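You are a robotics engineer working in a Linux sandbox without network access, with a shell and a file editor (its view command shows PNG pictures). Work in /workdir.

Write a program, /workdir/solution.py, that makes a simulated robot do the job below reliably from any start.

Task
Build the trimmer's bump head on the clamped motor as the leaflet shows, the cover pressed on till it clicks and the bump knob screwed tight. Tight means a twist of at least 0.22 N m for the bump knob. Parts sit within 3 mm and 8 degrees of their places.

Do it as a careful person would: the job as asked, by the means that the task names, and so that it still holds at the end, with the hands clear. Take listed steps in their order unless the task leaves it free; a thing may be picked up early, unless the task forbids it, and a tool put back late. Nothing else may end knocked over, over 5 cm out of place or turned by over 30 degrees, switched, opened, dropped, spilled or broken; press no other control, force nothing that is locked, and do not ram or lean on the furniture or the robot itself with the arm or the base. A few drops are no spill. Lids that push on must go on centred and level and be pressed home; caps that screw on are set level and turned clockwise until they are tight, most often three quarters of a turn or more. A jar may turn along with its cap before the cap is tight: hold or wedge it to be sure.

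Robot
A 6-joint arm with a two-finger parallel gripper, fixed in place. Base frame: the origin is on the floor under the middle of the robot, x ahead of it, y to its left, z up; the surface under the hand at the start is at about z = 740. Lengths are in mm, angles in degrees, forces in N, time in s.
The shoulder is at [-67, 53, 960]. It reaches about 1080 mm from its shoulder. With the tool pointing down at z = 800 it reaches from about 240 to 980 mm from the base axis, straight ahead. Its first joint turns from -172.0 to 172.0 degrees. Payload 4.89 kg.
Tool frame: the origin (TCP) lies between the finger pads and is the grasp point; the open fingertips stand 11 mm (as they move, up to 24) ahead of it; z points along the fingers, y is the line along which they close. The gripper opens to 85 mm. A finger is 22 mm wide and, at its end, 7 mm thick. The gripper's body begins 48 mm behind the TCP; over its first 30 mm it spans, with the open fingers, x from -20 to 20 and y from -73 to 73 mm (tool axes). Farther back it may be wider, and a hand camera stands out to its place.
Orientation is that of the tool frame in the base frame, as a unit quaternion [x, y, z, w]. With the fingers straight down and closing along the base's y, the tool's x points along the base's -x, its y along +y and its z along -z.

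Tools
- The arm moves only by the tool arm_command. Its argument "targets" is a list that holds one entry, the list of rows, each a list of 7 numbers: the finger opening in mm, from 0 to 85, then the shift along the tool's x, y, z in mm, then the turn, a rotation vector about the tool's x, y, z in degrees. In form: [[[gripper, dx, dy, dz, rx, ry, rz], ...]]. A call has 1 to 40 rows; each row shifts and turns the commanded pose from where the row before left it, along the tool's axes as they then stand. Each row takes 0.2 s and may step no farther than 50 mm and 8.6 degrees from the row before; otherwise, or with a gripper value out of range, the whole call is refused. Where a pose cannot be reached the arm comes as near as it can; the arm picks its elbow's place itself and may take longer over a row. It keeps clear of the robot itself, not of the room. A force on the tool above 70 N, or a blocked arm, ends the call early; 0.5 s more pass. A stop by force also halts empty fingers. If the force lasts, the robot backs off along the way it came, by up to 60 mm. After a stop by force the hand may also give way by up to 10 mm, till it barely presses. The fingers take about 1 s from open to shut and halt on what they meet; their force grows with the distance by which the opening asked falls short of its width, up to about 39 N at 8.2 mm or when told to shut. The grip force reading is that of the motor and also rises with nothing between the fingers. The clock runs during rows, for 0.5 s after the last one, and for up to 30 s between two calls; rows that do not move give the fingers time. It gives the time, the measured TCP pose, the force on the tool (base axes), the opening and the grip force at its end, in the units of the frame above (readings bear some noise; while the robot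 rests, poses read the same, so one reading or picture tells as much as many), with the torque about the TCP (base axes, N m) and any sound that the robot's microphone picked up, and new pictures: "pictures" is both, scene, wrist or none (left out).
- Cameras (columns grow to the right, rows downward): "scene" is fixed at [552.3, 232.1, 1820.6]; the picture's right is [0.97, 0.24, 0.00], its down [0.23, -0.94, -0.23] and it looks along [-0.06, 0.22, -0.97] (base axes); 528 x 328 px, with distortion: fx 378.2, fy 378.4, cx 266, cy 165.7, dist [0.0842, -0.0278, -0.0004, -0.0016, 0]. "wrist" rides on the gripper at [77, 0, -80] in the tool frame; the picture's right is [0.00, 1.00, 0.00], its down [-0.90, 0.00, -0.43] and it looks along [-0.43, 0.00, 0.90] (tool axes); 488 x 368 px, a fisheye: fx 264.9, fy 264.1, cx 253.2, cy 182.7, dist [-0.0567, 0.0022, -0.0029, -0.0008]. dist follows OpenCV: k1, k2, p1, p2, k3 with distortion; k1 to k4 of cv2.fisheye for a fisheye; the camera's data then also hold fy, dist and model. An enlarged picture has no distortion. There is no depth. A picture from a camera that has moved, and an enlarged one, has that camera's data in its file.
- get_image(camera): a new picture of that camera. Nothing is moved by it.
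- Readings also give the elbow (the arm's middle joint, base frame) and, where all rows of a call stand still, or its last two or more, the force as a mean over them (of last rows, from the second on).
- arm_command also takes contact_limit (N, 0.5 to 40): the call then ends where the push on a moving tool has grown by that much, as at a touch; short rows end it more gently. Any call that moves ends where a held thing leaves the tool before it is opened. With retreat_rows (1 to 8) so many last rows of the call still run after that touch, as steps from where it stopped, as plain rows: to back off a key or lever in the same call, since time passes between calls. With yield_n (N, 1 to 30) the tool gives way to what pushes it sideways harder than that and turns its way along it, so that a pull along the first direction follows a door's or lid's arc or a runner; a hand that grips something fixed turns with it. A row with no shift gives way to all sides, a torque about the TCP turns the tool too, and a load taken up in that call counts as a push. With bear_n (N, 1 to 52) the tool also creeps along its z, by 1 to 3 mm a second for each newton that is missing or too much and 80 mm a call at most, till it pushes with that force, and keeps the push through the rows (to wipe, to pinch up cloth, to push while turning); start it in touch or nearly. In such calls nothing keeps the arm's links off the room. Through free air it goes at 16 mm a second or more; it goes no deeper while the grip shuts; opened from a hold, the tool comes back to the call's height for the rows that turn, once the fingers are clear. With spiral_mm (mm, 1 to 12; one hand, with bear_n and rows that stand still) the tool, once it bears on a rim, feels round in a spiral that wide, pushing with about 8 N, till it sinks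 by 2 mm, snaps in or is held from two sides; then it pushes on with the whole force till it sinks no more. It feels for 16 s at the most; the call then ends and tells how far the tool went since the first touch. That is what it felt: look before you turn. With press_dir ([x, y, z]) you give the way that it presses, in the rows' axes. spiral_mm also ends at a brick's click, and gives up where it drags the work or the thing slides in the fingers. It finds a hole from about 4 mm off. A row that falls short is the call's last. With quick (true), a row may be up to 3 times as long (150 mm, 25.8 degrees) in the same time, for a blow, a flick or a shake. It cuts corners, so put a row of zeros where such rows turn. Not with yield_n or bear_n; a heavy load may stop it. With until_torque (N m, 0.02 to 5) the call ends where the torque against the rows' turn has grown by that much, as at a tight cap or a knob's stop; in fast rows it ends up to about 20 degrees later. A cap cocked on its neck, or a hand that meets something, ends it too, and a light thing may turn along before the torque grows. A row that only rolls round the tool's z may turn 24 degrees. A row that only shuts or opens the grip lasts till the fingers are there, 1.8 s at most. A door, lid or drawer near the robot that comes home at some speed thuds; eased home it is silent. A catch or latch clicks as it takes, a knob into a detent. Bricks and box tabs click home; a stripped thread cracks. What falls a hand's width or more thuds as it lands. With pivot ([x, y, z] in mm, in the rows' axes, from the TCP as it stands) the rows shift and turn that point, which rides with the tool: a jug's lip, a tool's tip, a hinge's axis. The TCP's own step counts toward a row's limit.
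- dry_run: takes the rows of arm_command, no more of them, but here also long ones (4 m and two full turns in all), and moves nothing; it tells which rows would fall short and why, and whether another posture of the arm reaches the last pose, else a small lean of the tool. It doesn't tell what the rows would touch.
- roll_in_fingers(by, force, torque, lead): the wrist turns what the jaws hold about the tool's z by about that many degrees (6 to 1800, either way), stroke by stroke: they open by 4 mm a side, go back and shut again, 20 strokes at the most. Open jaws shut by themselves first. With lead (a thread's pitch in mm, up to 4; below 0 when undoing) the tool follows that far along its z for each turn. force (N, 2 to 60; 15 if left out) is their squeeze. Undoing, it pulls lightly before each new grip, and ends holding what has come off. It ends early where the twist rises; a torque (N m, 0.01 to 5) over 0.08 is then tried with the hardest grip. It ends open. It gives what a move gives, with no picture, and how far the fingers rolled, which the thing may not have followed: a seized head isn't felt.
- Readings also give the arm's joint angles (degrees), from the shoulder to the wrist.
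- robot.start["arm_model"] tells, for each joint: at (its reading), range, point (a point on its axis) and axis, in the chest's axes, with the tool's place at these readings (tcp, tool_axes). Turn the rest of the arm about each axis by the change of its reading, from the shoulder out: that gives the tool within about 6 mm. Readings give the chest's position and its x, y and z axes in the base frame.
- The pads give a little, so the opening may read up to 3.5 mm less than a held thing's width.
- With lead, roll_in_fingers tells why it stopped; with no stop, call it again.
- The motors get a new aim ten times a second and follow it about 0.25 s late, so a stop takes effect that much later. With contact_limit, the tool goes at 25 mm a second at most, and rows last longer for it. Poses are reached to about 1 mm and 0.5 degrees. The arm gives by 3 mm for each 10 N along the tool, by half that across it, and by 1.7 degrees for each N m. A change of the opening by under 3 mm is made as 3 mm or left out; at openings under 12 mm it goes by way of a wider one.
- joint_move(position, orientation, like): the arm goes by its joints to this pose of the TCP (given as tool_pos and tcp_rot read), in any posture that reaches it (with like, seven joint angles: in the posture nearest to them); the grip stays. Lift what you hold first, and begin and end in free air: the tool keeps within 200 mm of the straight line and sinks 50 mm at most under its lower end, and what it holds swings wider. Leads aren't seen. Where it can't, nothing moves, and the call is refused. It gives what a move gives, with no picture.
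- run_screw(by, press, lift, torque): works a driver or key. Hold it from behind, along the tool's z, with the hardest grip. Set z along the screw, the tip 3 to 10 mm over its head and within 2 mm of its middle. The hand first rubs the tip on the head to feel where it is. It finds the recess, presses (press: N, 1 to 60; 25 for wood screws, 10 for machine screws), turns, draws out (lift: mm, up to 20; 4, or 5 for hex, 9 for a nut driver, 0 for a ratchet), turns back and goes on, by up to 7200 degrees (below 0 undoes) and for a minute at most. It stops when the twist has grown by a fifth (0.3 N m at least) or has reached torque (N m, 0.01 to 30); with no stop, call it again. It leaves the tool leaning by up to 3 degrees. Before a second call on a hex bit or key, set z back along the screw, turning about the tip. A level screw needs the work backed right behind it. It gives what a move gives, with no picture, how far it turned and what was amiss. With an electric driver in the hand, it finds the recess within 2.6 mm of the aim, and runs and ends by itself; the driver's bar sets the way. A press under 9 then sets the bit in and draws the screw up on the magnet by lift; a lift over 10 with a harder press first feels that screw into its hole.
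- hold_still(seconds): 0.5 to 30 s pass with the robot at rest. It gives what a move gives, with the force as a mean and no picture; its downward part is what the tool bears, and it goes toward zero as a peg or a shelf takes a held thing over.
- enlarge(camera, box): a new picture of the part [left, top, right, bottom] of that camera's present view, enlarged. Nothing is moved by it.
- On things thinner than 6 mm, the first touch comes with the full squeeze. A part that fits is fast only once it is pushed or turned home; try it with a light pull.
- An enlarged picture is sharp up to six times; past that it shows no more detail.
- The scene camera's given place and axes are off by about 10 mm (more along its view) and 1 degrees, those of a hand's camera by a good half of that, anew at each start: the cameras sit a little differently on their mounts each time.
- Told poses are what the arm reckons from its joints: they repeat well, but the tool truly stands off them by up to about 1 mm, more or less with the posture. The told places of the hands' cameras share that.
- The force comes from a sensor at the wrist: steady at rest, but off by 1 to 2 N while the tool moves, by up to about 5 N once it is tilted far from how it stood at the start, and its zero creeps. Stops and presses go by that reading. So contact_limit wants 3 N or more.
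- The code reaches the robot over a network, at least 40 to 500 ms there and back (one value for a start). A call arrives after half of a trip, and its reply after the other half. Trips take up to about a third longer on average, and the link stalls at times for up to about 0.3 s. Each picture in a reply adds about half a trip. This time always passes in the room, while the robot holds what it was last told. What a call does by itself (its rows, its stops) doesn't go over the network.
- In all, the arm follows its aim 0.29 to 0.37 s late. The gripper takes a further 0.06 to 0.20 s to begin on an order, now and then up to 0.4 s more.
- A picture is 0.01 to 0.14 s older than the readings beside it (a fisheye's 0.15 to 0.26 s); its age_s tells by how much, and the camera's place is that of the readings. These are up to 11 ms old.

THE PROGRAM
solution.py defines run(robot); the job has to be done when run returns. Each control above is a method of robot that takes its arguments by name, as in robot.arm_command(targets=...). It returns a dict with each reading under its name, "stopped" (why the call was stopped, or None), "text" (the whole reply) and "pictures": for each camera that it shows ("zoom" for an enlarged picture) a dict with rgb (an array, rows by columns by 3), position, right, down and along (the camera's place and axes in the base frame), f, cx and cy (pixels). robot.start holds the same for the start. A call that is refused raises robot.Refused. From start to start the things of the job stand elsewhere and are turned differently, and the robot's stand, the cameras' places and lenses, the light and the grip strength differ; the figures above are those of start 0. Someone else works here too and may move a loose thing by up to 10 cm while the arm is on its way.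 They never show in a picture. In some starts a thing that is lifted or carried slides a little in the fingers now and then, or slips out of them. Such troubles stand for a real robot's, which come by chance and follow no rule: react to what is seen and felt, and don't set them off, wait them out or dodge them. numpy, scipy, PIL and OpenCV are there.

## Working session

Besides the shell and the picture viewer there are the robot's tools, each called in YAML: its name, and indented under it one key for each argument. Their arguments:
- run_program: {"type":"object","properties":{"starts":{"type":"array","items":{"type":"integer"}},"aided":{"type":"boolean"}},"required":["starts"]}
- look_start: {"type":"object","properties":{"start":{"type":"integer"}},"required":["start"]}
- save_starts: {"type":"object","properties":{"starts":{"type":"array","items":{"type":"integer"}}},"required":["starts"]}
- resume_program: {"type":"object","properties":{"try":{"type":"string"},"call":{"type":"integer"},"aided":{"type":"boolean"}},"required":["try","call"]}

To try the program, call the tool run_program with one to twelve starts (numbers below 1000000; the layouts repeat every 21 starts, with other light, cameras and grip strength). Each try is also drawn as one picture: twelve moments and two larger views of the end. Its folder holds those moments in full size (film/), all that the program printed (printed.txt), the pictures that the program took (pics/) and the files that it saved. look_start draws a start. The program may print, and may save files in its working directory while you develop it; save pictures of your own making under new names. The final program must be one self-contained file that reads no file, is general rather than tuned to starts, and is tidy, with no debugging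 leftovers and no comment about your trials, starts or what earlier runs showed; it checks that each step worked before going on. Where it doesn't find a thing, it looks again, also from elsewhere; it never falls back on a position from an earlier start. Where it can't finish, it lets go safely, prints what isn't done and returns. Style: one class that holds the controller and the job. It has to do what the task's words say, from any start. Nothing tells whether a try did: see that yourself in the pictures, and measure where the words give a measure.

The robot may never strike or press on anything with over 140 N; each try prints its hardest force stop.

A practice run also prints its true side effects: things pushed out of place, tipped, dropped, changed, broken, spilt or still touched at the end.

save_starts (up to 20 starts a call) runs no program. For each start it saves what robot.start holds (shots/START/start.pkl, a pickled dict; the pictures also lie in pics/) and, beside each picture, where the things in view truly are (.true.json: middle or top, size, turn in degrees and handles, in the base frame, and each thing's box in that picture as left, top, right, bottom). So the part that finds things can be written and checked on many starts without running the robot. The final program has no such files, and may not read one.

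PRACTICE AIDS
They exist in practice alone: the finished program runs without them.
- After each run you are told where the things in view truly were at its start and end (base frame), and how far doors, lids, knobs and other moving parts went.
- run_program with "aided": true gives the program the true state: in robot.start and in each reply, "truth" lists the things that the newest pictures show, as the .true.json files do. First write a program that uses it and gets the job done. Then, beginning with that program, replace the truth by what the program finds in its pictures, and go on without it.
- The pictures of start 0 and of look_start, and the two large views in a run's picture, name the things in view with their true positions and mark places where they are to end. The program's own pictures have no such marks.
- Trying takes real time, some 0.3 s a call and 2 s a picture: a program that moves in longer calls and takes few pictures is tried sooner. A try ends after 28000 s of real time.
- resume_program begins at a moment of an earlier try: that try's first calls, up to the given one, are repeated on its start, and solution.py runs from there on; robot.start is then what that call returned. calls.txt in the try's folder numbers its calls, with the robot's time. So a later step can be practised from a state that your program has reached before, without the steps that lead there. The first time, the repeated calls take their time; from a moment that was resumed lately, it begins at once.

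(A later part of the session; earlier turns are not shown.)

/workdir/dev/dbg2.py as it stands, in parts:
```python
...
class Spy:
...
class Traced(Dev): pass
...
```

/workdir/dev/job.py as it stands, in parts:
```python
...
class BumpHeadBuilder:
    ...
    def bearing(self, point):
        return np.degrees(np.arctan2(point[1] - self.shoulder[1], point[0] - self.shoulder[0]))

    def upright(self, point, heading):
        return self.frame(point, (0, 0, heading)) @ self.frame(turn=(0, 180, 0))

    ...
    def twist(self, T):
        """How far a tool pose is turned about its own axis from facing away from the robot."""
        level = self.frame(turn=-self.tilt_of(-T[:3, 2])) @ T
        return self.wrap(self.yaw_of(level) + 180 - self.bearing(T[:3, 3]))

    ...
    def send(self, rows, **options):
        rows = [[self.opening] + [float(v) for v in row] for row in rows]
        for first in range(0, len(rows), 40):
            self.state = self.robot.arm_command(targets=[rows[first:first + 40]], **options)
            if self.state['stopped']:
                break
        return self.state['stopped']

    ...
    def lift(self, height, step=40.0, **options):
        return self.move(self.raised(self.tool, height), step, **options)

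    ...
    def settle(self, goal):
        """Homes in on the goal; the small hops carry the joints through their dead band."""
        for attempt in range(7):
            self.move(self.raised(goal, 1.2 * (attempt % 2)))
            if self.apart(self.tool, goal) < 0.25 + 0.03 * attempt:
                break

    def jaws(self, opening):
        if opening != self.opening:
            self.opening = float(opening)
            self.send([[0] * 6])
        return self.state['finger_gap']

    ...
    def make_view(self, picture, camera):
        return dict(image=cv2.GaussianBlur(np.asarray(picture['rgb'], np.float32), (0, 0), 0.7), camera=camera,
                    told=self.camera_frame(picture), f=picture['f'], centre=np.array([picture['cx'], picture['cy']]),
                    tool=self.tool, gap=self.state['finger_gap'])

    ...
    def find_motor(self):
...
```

View /workdir/start0/pics/000_scene.png

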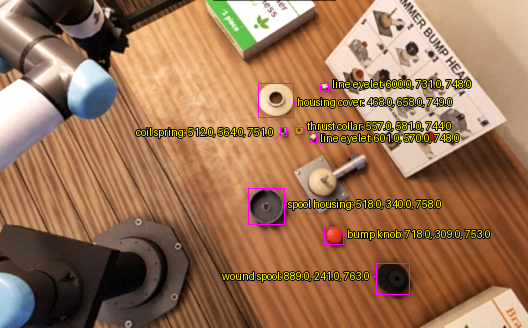

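```bash
cd /workdir; grep -n -A42 'install cover' runs/012_start29/printed.txt | cut -c1-260; grep -n -A32 'install cover' runs/012_start32/printed.txt | cut -c1-260; sed -n 310,342p runs/012_start29/calls.txt | cut -c1-220
```

```text
113: 358.2 #283  install cover -> None | z 912.4 F [0.1, -0.5, -0.5] gap 70.8
114- 358.2 #283      grip knob twist 4 lean 0 room 79.6 proper True | z 912.4 F [0.1, -0.5, -0.5] gap 70.8
115- 363.4 #287        spot knob v64 ['1.56 (754.0 240.5 0)', '0.87 (743.6 236.7 0)', '0.80 (750.3 233.3 0)'] | z 831.8 F [0.5, -0.5, 0.1] gap 58.9
116- 363.4 #287      grip knob twist 4 lean 0 room 74.3 proper True | z 831.8 F [0.5, -0.5, 0.1] gap 58.9
117- 364.8 #289        spot knob v65 ['1.36 (753.7 240.4 0)', '0.97 (745.8 234.0 0)', '0.69 (746.6 242.4 0)'] | z 796.9 F [0.8, -1.0, 0.0] gap 58.9
118- 377.4 #300        measure_held knob v66 q 0.78 moved [-0.31 0.62 0.65 | -0.0 0.0 0.0] | z 789.8 F [0.0, -0.4, -0.5] gap 46.4
119- 377.4 #300    pick -> True | z 789.8 F [0.0, -0.4, -0.5] gap 46.4
120- 381.1 #303        measure_held knob v67 q 0.76 moved [-0.16 -0.27 0.48 | 0.1 -0.0 0.0] | z 897.1 F [0.4, -0.3, -0.6] gap 46.4
121-      #311 arm_command ['stopped in row 11: the force on the tool changed by as much as was asked'] [689.1, 477.2, 874.6] F [0.2, -0.3, 0.7] T [0.0, 0.01, 0.03] gap 46.4
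122- 390.6 #312      measure_held knob v68 q 0.81 moved [-0.35 0.12 0.03 | 0.1 0.2 0.0] | z 874.6 F [0.2, -0.3, 0.7] gap 46.4
123- 390.6 #312    lowered True [0.31 0.42 6.70 | 0.0 -0.1 -150.1] | z 874.6 F [0.2, -0.3, 0.7] gap 46.4
124-      #320 roll_in_fingers ['mean force: [0.45, -0.03, -0.33]', 'strokes: 6'] [689.5, 477.4, 870.5] F [0.4, 0.0, -0.2] T [0.01, 0.07, 0.04] gap 69.2
125-      #329 roll_in_fingers ['mean force: [0.44, -0.75, -0.31]', 'strokes: 6'] [688.9, 477.1, 867.2] F [0.7, -0.7, -0.3] T [0.13, 0.09, 0.03] gap 68.0
126-      #338 roll_in_fingers ['mean force: [0.29, -0.68, -0.24]', 'strokes: 6', 'stopped: the twist at the wrist rose to the torque asked for'] [690.1, 477.4, 863.2] F [0.3, -0.9, -0.1] T [0.14, 0.04, 0.03] gap 67.7
127- 588.8 #345        rest T [0.16, 0.0, 0.0] twist -0.2 | z 867.4 F [0.1, -1.1, 0.1] gap 67.7
128-      #347 arm_command ['stopped in row 3: the torque grew by the amount asked'] [688.8, 477.0, 867.3] F [2.6, -2.3, -0.3] T [0.25, 0.11, -0.07] gap 46.4
129- 593.0 #348        rest T [-0.2, -0.29, -0.05] twist -0.6 | z 867.2 F [0.6, -1.5, -0.3] gap 46.4
130-      #349 arm_command ['stopped in row 3: the torque grew by the amount asked'] [688.8, 476.9, 867.0] F [2.4, -1.4, -0.2] T [0.24, 0.15, -0.15] gap 46.4
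131- 595.3 #350        rest T [-0.28, -0.37, 0.0] twist -0.9 | z 866.9 F [-1.1, -0.8, 0.0] gap 46.4
132-      #351 arm_command ['stopped in row 3: the torque grew by the amount asked'] [688.7, 476.9, 867.1] F [2.5, -2.2, 0.2] T [0.27, 0.04, -0.14] gap 46.4
133- 597.5 #352        rest T [-0.29, -0.37, -0.03] twist -1.2 | z 866.9 F [0.0, -1.3, -0.5] gap 46.4
134-      #353 arm_command ['stopped in row 3: the torque grew by the amount asked'] [688.7, 476.8, 866.8] F [-2.0, 0.4, 1.0] T [-0.01, 0.03, 0.11] gap 46.4
135- 599.9 #354        rest T [0.29, 0.09, -0.22] twist -1.5 | z 866.7 F [2.3, -2.1, -0.4] gap 46.4
136-      #355 arm_command ['stopped in row 3: the torque grew by the amount asked'] [688.6, 476.7, 866.5] F [2.6, -1.8, -0.3] T [0.43, 0.32, -0.19] gap 46.4
137- 602.2 #356        rest T [-0.28, -0.34, -0.02] twist -1.8 | z 866.4 F [0.0, -1.0, -0.1] gap 46.4
138-      #357 arm_command ['stopped in row 3: the torque grew by the amount asked'] [688.6, 476.6, 866.3] F [1.0, -1.0, -0.2] T [-0.22, -0.28, -0.03] gap 46.4
139- 604.5 #358        rest T [-0.06, -0.02, 0.05] twist -2.2 | z 866.1 F [-2.0, 0.3, 0.1] gap 46.4
140-      #359 arm_command ['stopped in row 3: the torque grew by the amount asked'] [688.6, 476.6, 866.0] F [0.7, -0.5, -0.3] T [0.51, 0.47, -0.17] gap 46.4
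141- 606.8 #360        rest T [-0.21, -0.33, -0.08] twist -2.5 | z 865.8 F [0.4, -1.4, -0.6] gap 46.4
142-      #361 arm_command ['stopped in row 3: the torque grew by the amount asked'] [688.5, 476.8, 865.6] F [1.1, -1.3, -0.4] T [-0.15, -0.32, -0.09] gap 46.4
143- 609.1 #362        rest T [0.17, 0.28, -0.08] twist -2.9 | z 865.5 F [-1.1, 0.9, 0.3] gap 46.4
144-      #363 arm_command ['stopped in row 4: the torque grew by the amount asked'] [688.5, 476.8, 865.4] F [2.7, -2.2, -0.5] T [0.28, 0.09, -0.18] gap 46.0
145- 611.6 #364        rest T [-0.05, -0.09, 0.01] twist -3.5 | z 865.3 F [-2.4, 0.3, 0.6] gap 46.0
146-      #365 arm_command ['stopped in row 4: the torque grew by the amount asked'] [688.5, 476.6, 865.3] F [-1.2, 0.3, 0.8] T [0.22, 0.22, 0.0] gap 46.0
147- 614.0 #366        rest T [0.41, 0.25, -0.27] twist -3.9 | z 865.2 F [2.3, -1.5, -0.5] gap 46.0
148-      #367 arm_command ['stopped in row 4: the torque grew by the amount asked'] [688.4, 476.6, 865.1] F [2.9, -2.3, -0.5] T [0.4, 0.17, -0.16] gap 46.0
149- 616.4 #368        rest T [-0.33, -0.34, -0.08] twist -4.4 | z 865.0 F [-1.2, 0.0, -0.2] gap 46.0
150-      #369 arm_command ['stopped in row 3: the torque grew by the amount asked'] [688.4, 476.6, 864.9] F [2.0, -2.0, -0.2] T [0.05, -0.14, -0.04] gap 46.0
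151- 618.7 #370        rest T [-0.13, -0.11, 0.05] twist -4.9 | z 864.8 F [-2.2, 0.4, 0.4] gap 46.0
152- 620.0 #371      knob_is_tight -> False | z 864.5 F [0.1, -0.2, -0.5] gap 60.0
153-      #375 roll_in_fingers ['mean force: [0.25, -0.69, -0.42]', 'strokes: 2', 'stopped: the twist at the wrist rose to the torque asked for'] [689.4, 477.4, 863.9] F [0.2, -0.8, -0.4] T [0.14, -0.01, 0.03] gap 68.8
154- 639.9 #379        rest T [0.08, -0.07, 0.02] twist -0.1 | z 867.1 F [-0.4, -0.4, -0.2] gap 68.8
155-      #381 arm_command ['stopped in row 3: the torque grew by the amount asked'] [688.9, 477.1, 867.4] F [-1.0, -0.5, 0.7] T [0.17, 0.21, 0.04] gap 46.0
118: 427.7 #297  install cover -> None | z 912.1 F [-0.3, 0.5, -0.5] gap 70.6
119- 427.7 #297      grip knob twist -4 lean 0 room 31.2 proper True | z 912.1 F [-0.3, 0.5, -0.5] gap 70.6
120- 432.9 #301        spot knob v66 ['1.51 (766.5 480.4 0)', '0.92 (760.1 473.6 0)', '0.61 (758.6 482.0 0)'] | z 832.1 F [0.1, 0.2, 0.1] gap 58.5
121- 432.9 #301      grip knob twist -4 lean 0 room 27.8 proper True | z 832.1 F [0.1, 0.2, 0.1] gap 58.5
122- 434.6 #303        spot knob v67 ['1.41 (766.6 480.4 0)', '1.00 (758.7 472.9 0)', '0.50 (758.1 481.1 0)'] | z 796.4 F [0.3, 0.0, 0.9] gap 58.5
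123- 442.6 #308        measure_held knob v68 q 0.76 moved [-0.24 -0.41 0.15 | 0.1 0.1 -0.0] | z 790.9 F [-0.3, 0.5, -0.9] gap 46.4
124- 442.6 #308    pick -> True | z 790.9 F [-0.3, 0.5, -0.9] gap 46.4
125- 446.2 #311        measure_held knob v69 q 0.73 moved [-0.19 0.30 0.26 | -0.1 -0.1 0.0] | z 896.3 F [-0.3, 0.7, -0.2] gap 46.4
126-      #318 arm_command ['stopped in row 12: the force on the tool changed by as much as was asked'] [654.3, 582.9, 874.1] F [-0.5, -0.1, 0.5] T [0.02, -0.06, 0.0] gap 46.4
127- 456.5 #319      measure_held knob v70 q 0.76 moved [-0.16 0.01 0.04 | 0.1 0.0 0.0] | z 874.1 F [-0.5, -0.1, 0.5] gap 46.4
128- 456.5 #319    lowered True [-0.07 0.13 7.13 | -0.1 0.0 100.0] | z 874.1 F [-0.5, -0.1, 0.5] gap 46.4
129-      #328 roll_in_fingers ['mean force: [-0.38, 0.55, -0.07]', 'strokes: 6'] [654.3, 582.7, 871.8] F [-0.1, 0.5, -0.2] T [-0.06, -0.03, 0.0] gap 67.5
130-      #331 roll_in_fingers ['mean force: [-0.43, 0.24, 0.2]', 'strokes: 6'] [654.6, 583.4, 869.3] F [-0.5, 0.2, 0.3] T [-0.02, -0.07, 0.0] gap 67.5
131-      #340 roll_in_fingers ['mean force: [-0.29, 0.8, 0.09]', 'strokes: 6', 'stopped: the twist at the wrist rose to the torque asked for'] [654.3, 583.0, 866.5] F [-0.2, 0.7, 0.1] T [-0.1, -0.02, 0.0] gap 67.5
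132- 652.5 #342        rest T [-0.08, -0.06, 0.0] twist -0.3 | z 866.7 F [-0.4, 0.6, 0.1] gap 67.5
133-      #344 arm_command ['stopped in row 4: the torque grew by the amount asked'] [654.4, 582.9, 866.5] F [1.3, -0.2, -0.2] T [0.25, 0.28, -0.22] gap 46.4
134- 657.6 #345        rest T [0.23, 0.26, -0.28] twist -0.9 | z 866.3 F [1.5, -0.4, -0.3] gap 46.4
135-      #346 arm_command ['stopped in row 4: the torque grew by the amount asked'] [654.4, 582.8, 866.2] F [0.3, 0.3, 0.3] T [0.33, 0.27, -0.29] gap 46.4
136- 660.3 #347        rest T [0.34, 0.33, -0.27] twist -1.5 | z 866.1 F [-0.8, 0.5, 0.4] gap 46.4
137-      #348 arm_command ['stopped in row 4: the torque grew by the amount asked'] [654.4, 582.8, 866.0] F [-1.2, 0.5, -0.2] T [-0.39, -0.52, -0.11] gap 46.4
138- 663.0 #349        rest T [-0.29, -0.49, -0.16] twist -2.0 | z 865.8 F [-0.3, -0.1, -0.5] gap 46.4
139-      #350 arm_command ['stopped in row 5: the torque grew by the amount asked'] [654.2, 582.6, 865.7] F [0.9, -0.3, -0.4] T [0.02, -0.1, -0.29] gap 46.0
140- 665.8 #351        rest T [-0.14, -0.36, -0.31] twist -2.9 | z 865.6 F [0.4, -0.5, -0.1] gap 46.0
141-      #352 arm_command ['stopped in row 5: the torque grew by the amount asked'] [654.2, 582.6, 865.6] F [-2.4, 1.1, 0.4] T [-0.41, -0.51, -0.1] gap 46.0
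142- 668.6 #353        rest T [-0.43, -0.53, -0.22] twist -3.8 | z 865.5 F [-2.0, 0.6, 0.3] gap 46.0
143-      #354 arm_command ['stopped in row 5: the torque grew by the amount asked'] [654.2, 582.6, 865.5] F [0.0, 1.4, 0.0] T [-0.17, -0.26, -0.21] gap 45.6
144- 671.5 #355        rest T [0.19, 0.39, -0.29] twist -4.7 | z 865.3 F [-2.0, 1.3, 0.1] gap 45.6
145-      #356 arm_command ['stopped in row 4: the torque grew by the amount asked'] [654.3, 582.6, 865.1] F [0.0, 0.9, -0.4] T [0.37, 0.38, -0.28] gap 45.6
146- 674.1 #357        rest T [0.05, -0.1, -0.25] twist -5.2 | z 864.9 F [1.5, -1.0, -0.7] gap 45.6
147-      #358 arm_command ['stopped in row 4: the torque grew by the amount asked'] [654.3, 582.6, 864.8] F [0.5, -0.9, 0.5] T [0.14, 0.33, -0.23] gap 45.6
148- 676.9 #359        rest T [-0.52, -0.57, 0.02] twist -5.5 | z 864.7 F [-1.4, 2.8, 0.0] gap 45.6
149-      #360 arm_command ['stopped in row 4: the torque grew by the amount asked'] [654.2, 582.6, 864.4] F [-1.4, -0.4, 0.7] T [0.33, 0.38, -0.2] gap 45.6
150- 679.6 #361        rest T [-0.66, -0.65, -0.02] twist -5.8 | z 864.3 F [0.2, 1.0, -0.3] gap 45.6
310 387.8 s arm_command
311 390.6 s arm_command
312 390.7 s enlarge
313 392.1 s arm_command
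314 396.1 s arm_command
315 397.0 s arm_command
316 398.6 s arm_command
317 399.5 s arm_command
318 400.6 s arm_command
319 404.6 s arm_command
320 460.4 s roll_in_fingers
321 461.8 s arm_command
322 462.7 s arm_command
323 463.6 s arm_command
324 464.6 s arm_command
325 465.5 s arm_command
326 466.4 s arm_command
327 467.4 s arm_command
328 468.3 s arm_command
329 522.6 s roll_in_fingers
330 523.9 s arm_command
331 524.9 s arm_command
332 525.8 s arm_command
333 526.8 s arm_command
334 527.7 s arm_command
335 528.6 s arm_command
336 529.5 s arm_command
337 530.5 s arm_command
338 582.0 s roll_in_fingers
339 583.0 s arm_command
340 583.9 s arm_command
341 584.8 s arm_command
342 585.8 s arm_command
```

```bash
cd /workdir; cat > dev/r3.py <<'EOF'

def run(robot):
    b = BumpHeadBuilder.__new__(BumpHeadBuilder)
    b.robot, b.state, b.opening = robot, robot.start, 67.0
    b.shoulder = np.array([-67., 53., 960.])
    print(robot.start['text'])
    seat = np.array([689.0, 477.0, 841.0])
    b.settle(b.upright((*seat[:2], 866.5), b.bearing(seat)))
    def sample(n, tag):
        R = []
        for _ in range(n):
            b.state = robot.hold_still(seconds=0.5)
            R.append([*b.state['torque'], *b.state['contact_force']])
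        R = np.array(R)
        print(tag, 'twist %.2f' % b.twist(b.tool), 'pos', b.state['tool_pos'], 'gap', b.state['finger_gap'], 'ff', b.state['finger_force'], 'Tz', R[:, 2].tolist(), 'mean', R.mean(0).round(2).tolist(), 'sd', R.std(0).round(2).tolist(), flush=True)
    sample(3, 'open')
    b.jaws(44.0)
    sample(4, 'light')
    print(b.state['text'])
    for k in range(6):
        b.send([[0, 0, 0, 0, 0, 0.5]] * 2)
        sample(4, 'turn')
    for k in range(4):
        b.send([[0, 0, 0, 0, 0, -0.5]] * 2)
        sample(4, 'back')
    b.jaws(60)
    sample(2, 'open')
    b.jaws(0)
    sample(6, 'hard')
    for k in range(5):
        b.send([[0, 0, 0, 0, 0, 0.5]] * 2)
        sample(6, 'turn')
    b.jaws(60)
    b.lift(50, 10.0)
EOF
cat dev/job.py dev/r3.py > solution.py
```

```text
(no output)
```

resume_program:
  try: "012_start29"
  call: 338
  aided: true

```text
start 29: the program ran to its end; ended at 706 s after 108 calls; force stops 0; side effects: none; picture: runs/013_start29/film.png
truly, at the start (base frame, mm): spool housing middle [572.0, 637.0, 758.0], turned -32.0 degrees; line eyelet middle [633.0, 419.0, 748.0], turned 76.0 degrees; line eyelet middle [817.0, 530.0, 748.0], turned -169.0 degrees; coil spring middle [650.0, 596.0, 751.0], turned -43.0 degrees; thrust collar middle [846.0, 350.0, 744.0], turned -23.0 degrees; wound spool middle [744.0, 621.0, 763.0], turned -160.0 degrees; housing cover middle [415.0, 678.0, 749.0], turned -143.0 degrees; bump knob middle [755.0, 240.0, 753.0], turned 149.0 degrees
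truly, at the end (base frame, mm): housing cover middle [690.0, 478.0, 830.0], turned -170.0 degrees; bump knob middle [689.0, 477.0, 853.0], turned 145.0 degrees; leaflet middle [958.0, 715.0, 873.0], turned -45.0 degrees
.23, 0.13, 0.14, 0.25, 1.25, 0.12]
turn twist -3.75 pos [688.6, 476.9, 866.4] gap 45.6 ff 17.3 Tz [0.2, 0.3, 0.24, 0.12] mean [0.15, 0.06, 0.22, 0.32, -1.32, -0.35] sd [0.24, 0.07, 0.07, 0.38, 1.38, 0.22]
turn twist -4.81 pos [688.6, 476.9, 866.2] gap 46.0 ff 17.1 Tz [0.45, 0.38, 0.3, 0.21] mean [-0.15, -0.03, 0.34, 0.3, -0.45, -0.82] sd [0.1, 0.04, 0.09, 0.1, 1.19, 0.31]
turn twist -5.64 pos [688.5, 476.9, 866.0] gap 46.0 ff 17.1 Tz [0.45, 0.38, 0.28, 0.17] mean [-0.25, -0.02, 0.32, 0.42, -0.32, -0.82] sd [0.09, 0.04, 0.11, 0.26, 1.13, 0.08]
back twist -4.81 pos [688.8, 477.0, 866.0] gap 46.0 ff 17.4 Tz [0.03, 0.04, 0.12, 0.14] mean [0.25, 0.13, 0.08, -2.88, -0.63, -0.05] sd [0.25, 0.05, 0.05, 0.3, 0.37, 0.05]
back twist -3.75 pos [688.8, 477.0, 865.9] gap 45.6 ff 16.6 Tz [0.07, 0.18, 0.2, 0.29] mean [-0.13, -0.08, 0.18, 0.25, 1.3, -0.73] sd [0.11, 0.03, 0.08, 0.15, 0.47, 0.04]
back twist -2.94 pos [688.8, 477.0, 865.9] gap 45.6 ff 16.2 Tz [0.14, 0.18, 0.03, -0.02] mean [-0.07, -0.05, 0.08, -0.3, -1.18, -0.43] sd [0.33, 0.13, 0.08, 0.25, 1.58, 0.2]
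back twist -2.33 pos [688.8, 477.0, 866.2] gap 45.2 ff 16.2 Tz [-0.07, 0.11, 0.04, -0.11] mean [0.1, 0.01, -0.01, -0.05, -1.18, -0.27] sd [0.31, 0.17, 0.09, 0.44, 1.48, 0.62]
open twist -2.34 pos [688.8, 477.1, 866.2] gap 60.0 ff 0.1 Tz [0.01, 0.01] mean [0.08, -0.02, 0.01, 0.1, -0.5, 0.05] sd [0.0, 0.02, 0.0, 0.1, 0.0, 0.05]
hard twist -2.11 pos [688.7, 477.0, 865.9] gap 45.2 ff 27.7 Tz [0.16, -0.09, 0.26, -0.17, 0.27, -0.14] mean [0.09, 0.04, 0.05, -0.35, -0.83, -0.38] sd [0.66, 0.35, 0.19, 0.81, 1.79, 0.21]
turn twist -2.81 pos [688.7, 477.0, 865.7] gap 45.6 ff 27.6 Tz [0.37, -0.08, 0.34, 0.19, -0.1, 0.21] mean [-0.03, -0.07, 0.16, -0.22, -0.67, -0.28] sd [0.45, 0.26, 0.18, 0.65, 2.33, 0.32]
turn twist -3.75 pos [688.7, 477.0, 866.2] gap 45.6 ff 27.6 Tz [0.12, 0.4, 0.4, -0.01, 0.34, 0.24] mean [0.04, -0.03, 0.25, -0.0, -0.55, -0.3] sd [0.54, 0.2, 0.15, 0.5, 2.46, 0.22]
turn twist -4.59 pos [688.6, 477.0, 865.8] gap 45.6 ff 27.3 Tz [0.53, 0.31, 0.17, 0.22, 0.07, 0.01] mean [-0.16, 0.06, 0.22, -0.1, -2.07, -0.27] sd [0.45, 0.18, 0.17, 0.52, 1.39, 0.24]
turn twist -5.75 pos [688.7, 477.0, 866.4] gap 45.6 ff 28.0 Tz [0.28, 0.42, 0.52, 0.33, 0.45, 0.42] mean [0.21, -0.09, 0.4, 0.45, 2.03, -0.45] sd [0.4, 0.13, 0.08, 0.56, 1.37, 0.16]
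turn twist -6.34 pos [688.7, 477.0, 866.2] gap 45.6 ff 27.6 Tz [0.4, 0.33, 0.5, 0.4, 0.32, 0.14] mean [-0.03, -0.0, 0.35, 0.08, -0.22, -0.35] sd [0.46, 0.09, 0.11, 0.39, 1.57, 0.43]
```

```bash
cd /workdir; cat runs/013_start29/printed.txt | cut -c1-300 | head -60
```

```text
time_s: 582.0
tool_pos: [689.7, 477.5, 863.1]
tcp_rot: [-0.264, 0.965, 0.006, 0.0]
contact_force: [0.3, -0.9, -0.1]
mean force: [0.29, -0.68, -0.24]
torque: [0.14, 0.04, 0.03]
finger_gap: 67.7
finger_force: 0.0
joint angles: [27.2, 47.4, 0.0, 64.0, 111.6, 89.4, -3.4]
elbow: [335.2, 149.1, 1248.0]
chest position: [0.1, -0.1, 960.1]
chest axes: [[1.0, 0.0, 0.0], [0.0, 1.0, 0.0], [0.0, 0.0, 1.0]]
fingers rolled: 594.0
strokes: 6
stopped: the twist at the wrist rose to the torque asked for
open twist 0.14 pos [689.0, 477.1, 866.7] gap 67.7 ff 0.0 Tz [0.02, 0.01, 0.01] mean [0.09, 0.02, 0.01, 0.17, -0.57, -0.33] sd [0.01, 0.0, 0.0, 0.05, 0.05, 0.09]
light twist 0.14 pos [688.8, 477.1, 866.4] gap 45.6 ff 18.8 Tz [0.08, -0.08, -0.12, -0.03] mean [0.22, 0.07, -0.04, 0.4, -1.52, -0.4] sd [0.3, 0.22, 0.07, 0.9, 1.35, 0.31]
time_s: 594.0
tool_pos: [688.8, 477.1, 866.4]
tcp_rot: [-0.254, 0.967, -0.001, 0.001]
contact_force: [-0.5, 0.6, -0.1]
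mean force: [-0.15, -0.92, -0.15]
torque: [0.33, 0.26, -0.03]
finger_gap: 45.6
finger_force: 18.8
joint angles: [27.4, 47.1, 0.0, 64.0, 111.2, 90.1, -2.0]
elbow: [333.0, 150.0, 1249.0]
chest position: [0.1, -0.1, 960.1]
chest axes: [[1.0, 0.0, 0.0], [0.0, 1.0, 0.0], [0.0, 0.0, 1.0]]
turn twist -0.81 pos [688.8, 477.1, 866.2] gap 45.6 ff 18.2 Tz [0.0, 0.18, 0.24, 0.14] mean [0.06, -0.0, 0.14, -0.2, -0.13, -0.05] sd [0.36, 0.17, 0.09, 0.51, 1.35, 0.23]
turn twist -1.64 pos [688.6, 476.9, 866.2] gap 45.6 ff 18.1 Tz [0.32, 0.29, 0.27, 0.24] mean [-0.36, -0.13, 0.28, 0.7, -0.12, -0.32] sd [0.03, 0.05, 0.03, 0.32, 0.65, 0.15]
turn twist -2.70 pos [688.5, 476.9, 865.8] gap 45.6 ff 18.3 Tz [0.43, 0.28, 0.12, 0.09] mean [0.42, 0.1, 0.23, 0.1, -0.25, -0.4] sd [0.23, 0.13, 0.14, 0.25, 1.25, 0.12]
turn twist -3.75 pos [688.6, 476.9, 866.4] gap 45.6 ff 17.3 Tz [0.2, 0.3, 0.24, 0.12] mean [0.15, 0.06, 0.22, 0.32, -1.32, -0.35] sd [0.24, 0.07, 0.07, 0.38, 1.38, 0.22]
turn twist -4.81 pos [688.6, 476.9, 866.2] gap 46.0 ff 17.1 Tz [0.45, 0.38, 0.3, 0.21] mean [-0.15, -0.03, 0.34, 0.3, -0.45, -0.82] sd [0.1, 0.04, 0.09, 0.1, 1.19, 0.31]
turn twist -5.64 pos [688.5, 476.9, 866.0] gap 46.0 ff 17.1 Tz [0.45, 0.38, 0.28, 0.17] mean [-0.25, -0.02, 0.32, 0.42, -0.32, -0.82] sd [0.09, 0.04, 0.11, 0.26, 1.13, 0.08]
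back twist -4.81 pos [688.8, 477.0, 866.0] gap 46.0 ff 17.4 Tz [0.03, 0.04, 0.12, 0.14] mean [0.25, 0.13, 0.08, -2.88, -0.63, -0.05] sd [0.25, 0.05, 0.05, 0.3, 0.37, 0.05]
back twist -3.75 pos [688.8, 477.0, 865.9] gap 45.6 ff 16.6 Tz [0.07, 0.18, 0.2, 0.29] mean [-0.13, -0.08, 0.18, 0.25, 1.3, -0.73] sd [0.11, 0.03, 0.08, 0.15, 0.47, 0.04]
back twist -2.94 pos [688.8, 477.0, 865.9] gap 45.6 ff 16.2 Tz [0.14, 0.18, 0.03, -0.02] mean [-0.07, -0.05, 0.08, -0.3, -1.18, -0.43] sd [0.33, 0.13, 0.08, 0.25, 1.58, 0.2]
back twist -2.33 pos [688.8, 477.0, 866.2] gap 45.2 ff 16.2 Tz [-0.07, 0.11, 0.04, -0.11] mean [0.1, 0.01, -0.01, -0.05, -1.18, -0.27] sd [0.31, 0.17, 0.09, 0.44, 1.48, 0.62]
open twist -2.34 pos [688.8, 477.1, 866.2] gap 60.0 ff 0.1 Tz [0.01, 0.01] mean [0.08, -0.02, 0.01, 0.1, -0.5, 0.05] sd [0.0, 0.02, 0.0, 0.1, 0.0, 0.05]
hard twist -2.11 pos [688.7, 477.0, 865.9] gap 45.2 ff 27.7 Tz [0.16, -0.09, 0.26, -0.17, 0.27, -0.14] mean [0.09, 0.04, 0.05, -0.35, -0.83, -0.38] sd [0.66, 0.35, 0.19, 0.81, 1.79, 0.21]
turn twist -2.81 pos [688.7, 477.0, 865.7] gap 45.6 ff 27.6 Tz [0.37, -0.08, 0.34, 0.19, -0.1, 0.21] mean [-0.03, -0.07, 0.16, -0.22, -0.67, -0.28] sd [0.45, 0.26, 0.18, 0.65, 2.33, 0.32]
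turn twist -3.75 pos [688.7, 477.0, 866.2] gap 45.6 ff 27.6 Tz [0.12, 0.4, 0.4, -0.01, 0.34, 0.24] mean [0.04, -0.03, 0.25, -0.0, -0.55, -0.3] sd [0.54, 0.2, 0.15, 0.5, 2.46, 0.22]
turn twist -4.59 pos [688.6, 477.0, 865.8] gap 45.6 ff 27.3 Tz [0.53, 0.31, 0.17, 0.22, 0.07, 0.01] mean [-0.16, 0.06, 0.22, -0.1, -2.07, -0.27] sd [0.45, 0.18, 0.17, 0.52, 1.39, 0.24]
turn twist -5.75 pos [688.7, 477.0, 866.4] gap 45.6 ff 28.0 Tz [0.28, 0.42, 0.52, 0.33, 0.45, 0.42] mean [0.21, -0.09, 0.4, 0.45, 2.03, -0.45] sd [0.4, 0.13, 0.08, 0.56, 1.37, 0.16]
turn twist -6.34 pos [688.7, 477.0, 866.2] gap 45.6 ff 27.6 Tz [0.4, 0.33, 0.5, 0.4, 0.32, 0.14] mean [-0.03, -0.0, 0.35, 0.08, -0.22, -0.35] sd [0.46, 0.09, 0.11, 0.39, 1.57, 0.43]
```

```bash
cd /workdir; cat > dev/r3.py <<'EOF'

def run(robot):
    b = BumpHeadBuilder.__new__(BumpHeadBuilder)
    b.robot, b.state, b.opening = robot, robot.start, 67.0
    b.shoulder = np.array([-67., 53., 960.])
    seat = np.array([689.0, 477.0, 841.0])
    b.settle(b.upright((*seat[:2], 866.5), b.bearing(seat)))
    def knob():
        T = robot.get_image(camera='wrist')['truth']
        return [{k: t[k] for k in t if k not in ('box', 'name', 'size', 'handles')} for t in T if 'knob' in t['name']]
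    def sample(n, tag):
        R = []
        for _ in range(n):
            b.state = robot.hold_still(seconds=0.5)
            R.append([*b.state['torque'], *b.state['contact_force']])
        R = np.array(R)
        print(tag, 'twist %.2f' % b.twist(b.tool), 'gap', b.state['finger_gap'], 'Tz', R[:, 2].tolist(), 'mean %.2f' % R[:, 2].mean(), knob(), flush=True)
    sample(2, 'open')
    b.jaws(0)
    sample(6, 'hard')
    for k in range(16):
        b.send([[0, 0, 0, 0, 0, 1 + 0.5 * (k > 5) + 1.5 * (k > 10)]] * 2)
        if b.state.get('heard'): print('HEARD', b.state['heard'])
        sample(6, 'turn')
    b.jaws(60)
    sample(2, 'open')
    b.lift(50, 10.0)
EOF
cat dev/job.py dev/r3.py > solution.py
```

```text
(no output)
```

resume_program:
  try: "012_start29"
  call: 338
  aided: true

```text
start 29: the program ran to its end; ended at 734 s after 147 calls; force stops 0; side effects: none; picture: runs/014_start29/film.png
truly, at the start (base frame, mm): spool housing middle [572.0, 637.0, 758.0], turned -32.0 degrees; line eyelet middle [633.0, 419.0, 748.0], turned 76.0 degrees; line eyelet middle [817.0, 530.0, 748.0], turned -169.0 degrees; coil spring middle [650.0, 596.0, 751.0], turned -43.0 degrees; thrust collar middle [846.0, 350.0, 744.0], turned -23.0 degrees; wound spool middle [744.0, 621.0, 763.0], turned -160.0 degrees; housing cover middle [415.0, 678.0, 749.0], turned -143.0 degrees; bump knob middle [755.0, 240.0, 753.0], turned 149.0 degrees
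truly, at the end (base frame, mm): housing cover middle [690.0, 478.0, 830.0], turned -170.0 degrees; bump knob middle [689.0, 477.0, 853.0], turned 139.0 degrees; leaflet middle [958.0, 715.0, 873.0], turned -45.0 degrees
}]
turn twist -5.65 gap 45.6 Tz [0.25, 0.13, 0.1, 0.08, 0.02, 0.07] mean 0.11 [{'centre': [689.0, 477.0, 853.0], 'yaw': 146.0, 'tilt': 0, 'foot_top_z': [841.0, 866.0]}]
turn twist -7.52 gap 46.0 Tz [0.6, 0.57, 0.21, 0.17, 0.31, 0.43] mean 0.38 [{'centre': [689.0, 477.0, 853.0], 'yaw': 145.0, 'tilt': 0, 'foot_top_z': [841.0, 866.0]}]
turn twist -9.61 gap 46.0 Tz [0.49, 0.25, 0.17, 0.17, 0.07, 0.18] mean 0.22 [{'centre': [689.0, 477.0, 853.0], 'yaw': 143.0, 'tilt': 0, 'foot_top_z': [841.0, 866.0]}]
turn twist -11.82 gap 46.4 Tz [0.51, 0.4, 0.46, 0.43, 0.42, 0.38] mean 0.43 [{'centre': [689.0, 477.0, 853.0], 'yaw': 143.0, 'tilt': 0, 'foot_top_z': [841.0, 866.0]}]
turn twist -14.71 gap 46.4 Tz [0.62, 0.42, 0.32, 0.28, 0.24, 0.34] mean 0.37 [{'centre': [689.0, 477.0, 853.0], 'yaw': 142.0, 'tilt': 0, 'foot_top_z': [841.0, 866.0]}]
turn twist -17.71 gap 46.8 Tz [0.39, 0.46, 0.13, 0.05, 0.02, 0.12] mean 0.19 [{'centre': [689.0, 477.0, 853.0], 'yaw': 142.0, 'tilt': 0, 'foot_top_z': [841.0, 866.0]}]
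turn twist -20.94 gap 46.8 Tz [0.53, 0.2, 0.28, 0.13, -0.06, -0.03] mean 0.18 [{'centre': [689.0, 477.0, 853.0], 'yaw': 142.0, 'tilt': 0, 'foot_top_z': [841.0, 866.0]}]
turn twist -24.04 gap 46.8 Tz [0.52, 0.12, 0.28, -0.03, -0.16, 0.15] mean 0.15 [{'centre': [689.0, 477.0, 853.0], 'yaw': 141.0, 'tilt': 0, 'foot_top_z': [841.0, 866.0]}]
turn twist -27.13 gap 46.8 Tz [0.06, 0.1, 0.1, 0.18, 0.06, -0.09] mean 0.07 [{'centre': [689.0, 477.0, 853.0], 'yaw': 141.0, 'tilt': 0, 'foot_top_z': [841.0, 866.0]}]
turn twist -33.44 gap 46.0 Tz [0.18, 0.15, 0.06, -0.24, -0.24, -0.09] mean -0.03 [{'centre': [689.0, 477.0, 853.0], 'yaw': 141.0, 'tilt': 0, 'foot_top_z': [841.0, 866.0]}]
turn twist -38.96 gap 45.6 Tz [0.45, 0.19, 0.34, 0.12, 0.01, 0.28] mean 0.23 [{'centre': [689.0, 477.0, 853.0], 'yaw': 141.0, 'tilt': 0, 'foot_top_z': [841.0, 866.0]}]
turn twist -44.39 gap 46.0 Tz [0.68, 0.57, 0.41, 0.21, 0.38, 0.41] mean 0.44 [{'centre': [689.0, 477.0, 853.0], 'yaw': 139.0, 'tilt': 0, 'foot_top_z': [841.0, 866.0]}]
turn twist -51.14 gap 46.8 Tz [0.66, 0.51, 0.27, 0.09, 0.13, 0.25] mean 0.32 [{'centre': [689.0, 477.0, 853.0], 'yaw': 139.0, 'tilt': 0, 'foot_top_z': [841.0, 866.0]}]
turn twist -57.25 gap 46.8 Tz [0.4, 0.24, 0.22, -0.01, -0.09, 0.11] mean 0.14 [{'centre': [689.0, 477.0, 853.0], 'yaw': 139.0, 'tilt': 0, 'foot_top_z': [841.0, 866.0]}]
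open twist -57.26 gap 60.0 Tz [0.03, 0.04] mean 0.04 [{'centre': [689.0, 477.0, 853.0], 'yaw': 139.0, 'tilt': 0, 'foot_top_z': [841.0, 866.0]}]
```

```bash
cd /workdir; cat runs/014_start29/printed.txt | cut -c1-300 | head -60
```

```text
open twist 0.14 gap 67.7 Tz [0.02, 0.01] mean 0.01 [{'centre': [689.0, 477.0, 853.0], 'yaw': 149.0, 'tilt': 0, 'foot_top_z': [841.0, 866.0]}]
hard twist 0.13 gap 45.2 Tz [0.21, -0.16, -0.2, 0.11, 0.08, -0.21] mean -0.03 [{'centre': [689.0, 477.0, 853.0], 'yaw': 149.0, 'tilt': 0, 'foot_top_z': [841.0, 866.0]}]
turn twist -1.90 gap 45.6 Tz [0.12, 0.38, -0.05, 0.34, -0.06, 0.28] mean 0.17 [{'centre': [689.0, 477.0, 853.0], 'yaw': 148.0, 'tilt': 0, 'foot_top_z': [841.0, 866.0]}]
turn twist -3.65 gap 45.6 Tz [0.41, 0.15, 0.42, 0.19, 0.01, 0.21] mean 0.23 [{'centre': [689.0, 477.0, 853.0], 'yaw': 147.0, 'tilt': 0, 'foot_top_z': [841.0, 866.0]}]
turn twist -5.65 gap 45.6 Tz [0.25, 0.13, 0.1, 0.08, 0.02, 0.07] mean 0.11 [{'centre': [689.0, 477.0, 853.0], 'yaw': 146.0, 'tilt': 0, 'foot_top_z': [841.0, 866.0]}]
turn twist -7.52 gap 46.0 Tz [0.6, 0.57, 0.21, 0.17, 0.31, 0.43] mean 0.38 [{'centre': [689.0, 477.0, 853.0], 'yaw': 145.0, 'tilt': 0, 'foot_top_z': [841.0, 866.0]}]
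turn twist -9.61 gap 46.0 Tz [0.49, 0.25, 0.17, 0.17, 0.07, 0.18] mean 0.22 [{'centre': [689.0, 477.0, 853.0], 'yaw': 143.0, 'tilt': 0, 'foot_top_z': [841.0, 866.0]}]
turn twist -11.82 gap 46.4 Tz [0.51, 0.4, 0.46, 0.43, 0.42, 0.38] mean 0.43 [{'centre': [689.0, 477.0, 853.0], 'yaw': 143.0, 'tilt': 0, 'foot_top_z': [841.0, 866.0]}]
turn twist -14.71 gap 46.4 Tz [0.62, 0.42, 0.32, 0.28, 0.24, 0.34] mean 0.37 [{'centre': [689.0, 477.0, 853.0], 'yaw': 142.0, 'tilt': 0, 'foot_top_z': [841.0, 866.0]}]
turn twist -17.71 gap 46.8 Tz [0.39, 0.46, 0.13, 0.05, 0.02, 0.12] mean 0.19 [{'centre': [689.0, 477.0, 853.0], 'yaw': 142.0, 'tilt': 0, 'foot_top_z': [841.0, 866.0]}]
turn twist -20.94 gap 46.8 Tz [0.53, 0.2, 0.28, 0.13, -0.06, -0.03] mean 0.18 [{'centre': [689.0, 477.0, 853.0], 'yaw': 142.0, 'tilt': 0, 'foot_top_z': [841.0, 866.0]}]
turn twist -24.04 gap 46.8 Tz [0.52, 0.12, 0.28, -0.03, -0.16, 0.15] mean 0.15 [{'centre': [689.0, 477.0, 853.0], 'yaw': 141.0, 'tilt': 0, 'foot_top_z': [841.0, 866.0]}]
turn twist -27.13 gap 46.8 Tz [0.06, 0.1, 0.1, 0.18, 0.06, -0.09] mean 0.07 [{'centre': [689.0, 477.0, 853.0], 'yaw': 141.0, 'tilt': 0, 'foot_top_z': [841.0, 866.0]}]
turn twist -33.44 gap 46.0 Tz [0.18, 0.15, 0.06, -0.24, -0.24, -0.09] mean -0.03 [{'centre': [689.0, 477.0, 853.0], 'yaw': 141.0, 'tilt': 0, 'foot_top_z': [841.0, 866.0]}]
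turn twist -38.96 gap 45.6 Tz [0.45, 0.19, 0.34, 0.12, 0.01, 0.28] mean 0.23 [{'centre': [689.0, 477.0, 853.0], 'yaw': 141.0, 'tilt': 0, 'foot_top_z': [841.0, 866.0]}]
turn twist -44.39 gap 46.0 Tz [0.68, 0.57, 0.41, 0.21, 0.38, 0.41] mean 0.44 [{'centre': [689.0, 477.0, 853.0], 'yaw': 139.0, 'tilt': 0, 'foot_top_z': [841.0, 866.0]}]
turn twist -51.14 gap 46.8 Tz [0.66, 0.51, 0.27, 0.09, 0.13, 0.25] mean 0.32 [{'centre': [689.0, 477.0, 853.0], 'yaw': 139.0, 'tilt': 0, 'foot_top_z': [841.0, 866.0]}]
turn twist -57.25 gap 46.8 Tz [0.4, 0.24, 0.22, -0.01, -0.09, 0.11] mean 0.14 [{'centre': [689.0, 477.0, 853.0], 'yaw': 139.0, 'tilt': 0, 'foot_top_z': [841.0, 866.0]}]
open twist -57.26 gap 60.0 Tz [0.03, 0.04] mean 0.04 [{'centre': [689.0, 477.0, 853.0], 'yaw': 139.0, 'tilt': 0, 'foot_top_z': [841.0, 866.0]}]
```

```bash
cd /workdir; cat > dev/r4.py <<'EOF'

def run(robot):
    b = Traced(Spy(robot))
    b.robot.get_image(camera='scene')
    b.find_motor()
    b.make_view(b.robot.get_image(camera='scene')['pictures']['scene'], 'scene')
EOF
cat dev/job.py dev/dbg2.py dev/r4.py > solution.py
```

```text
(no output)
```

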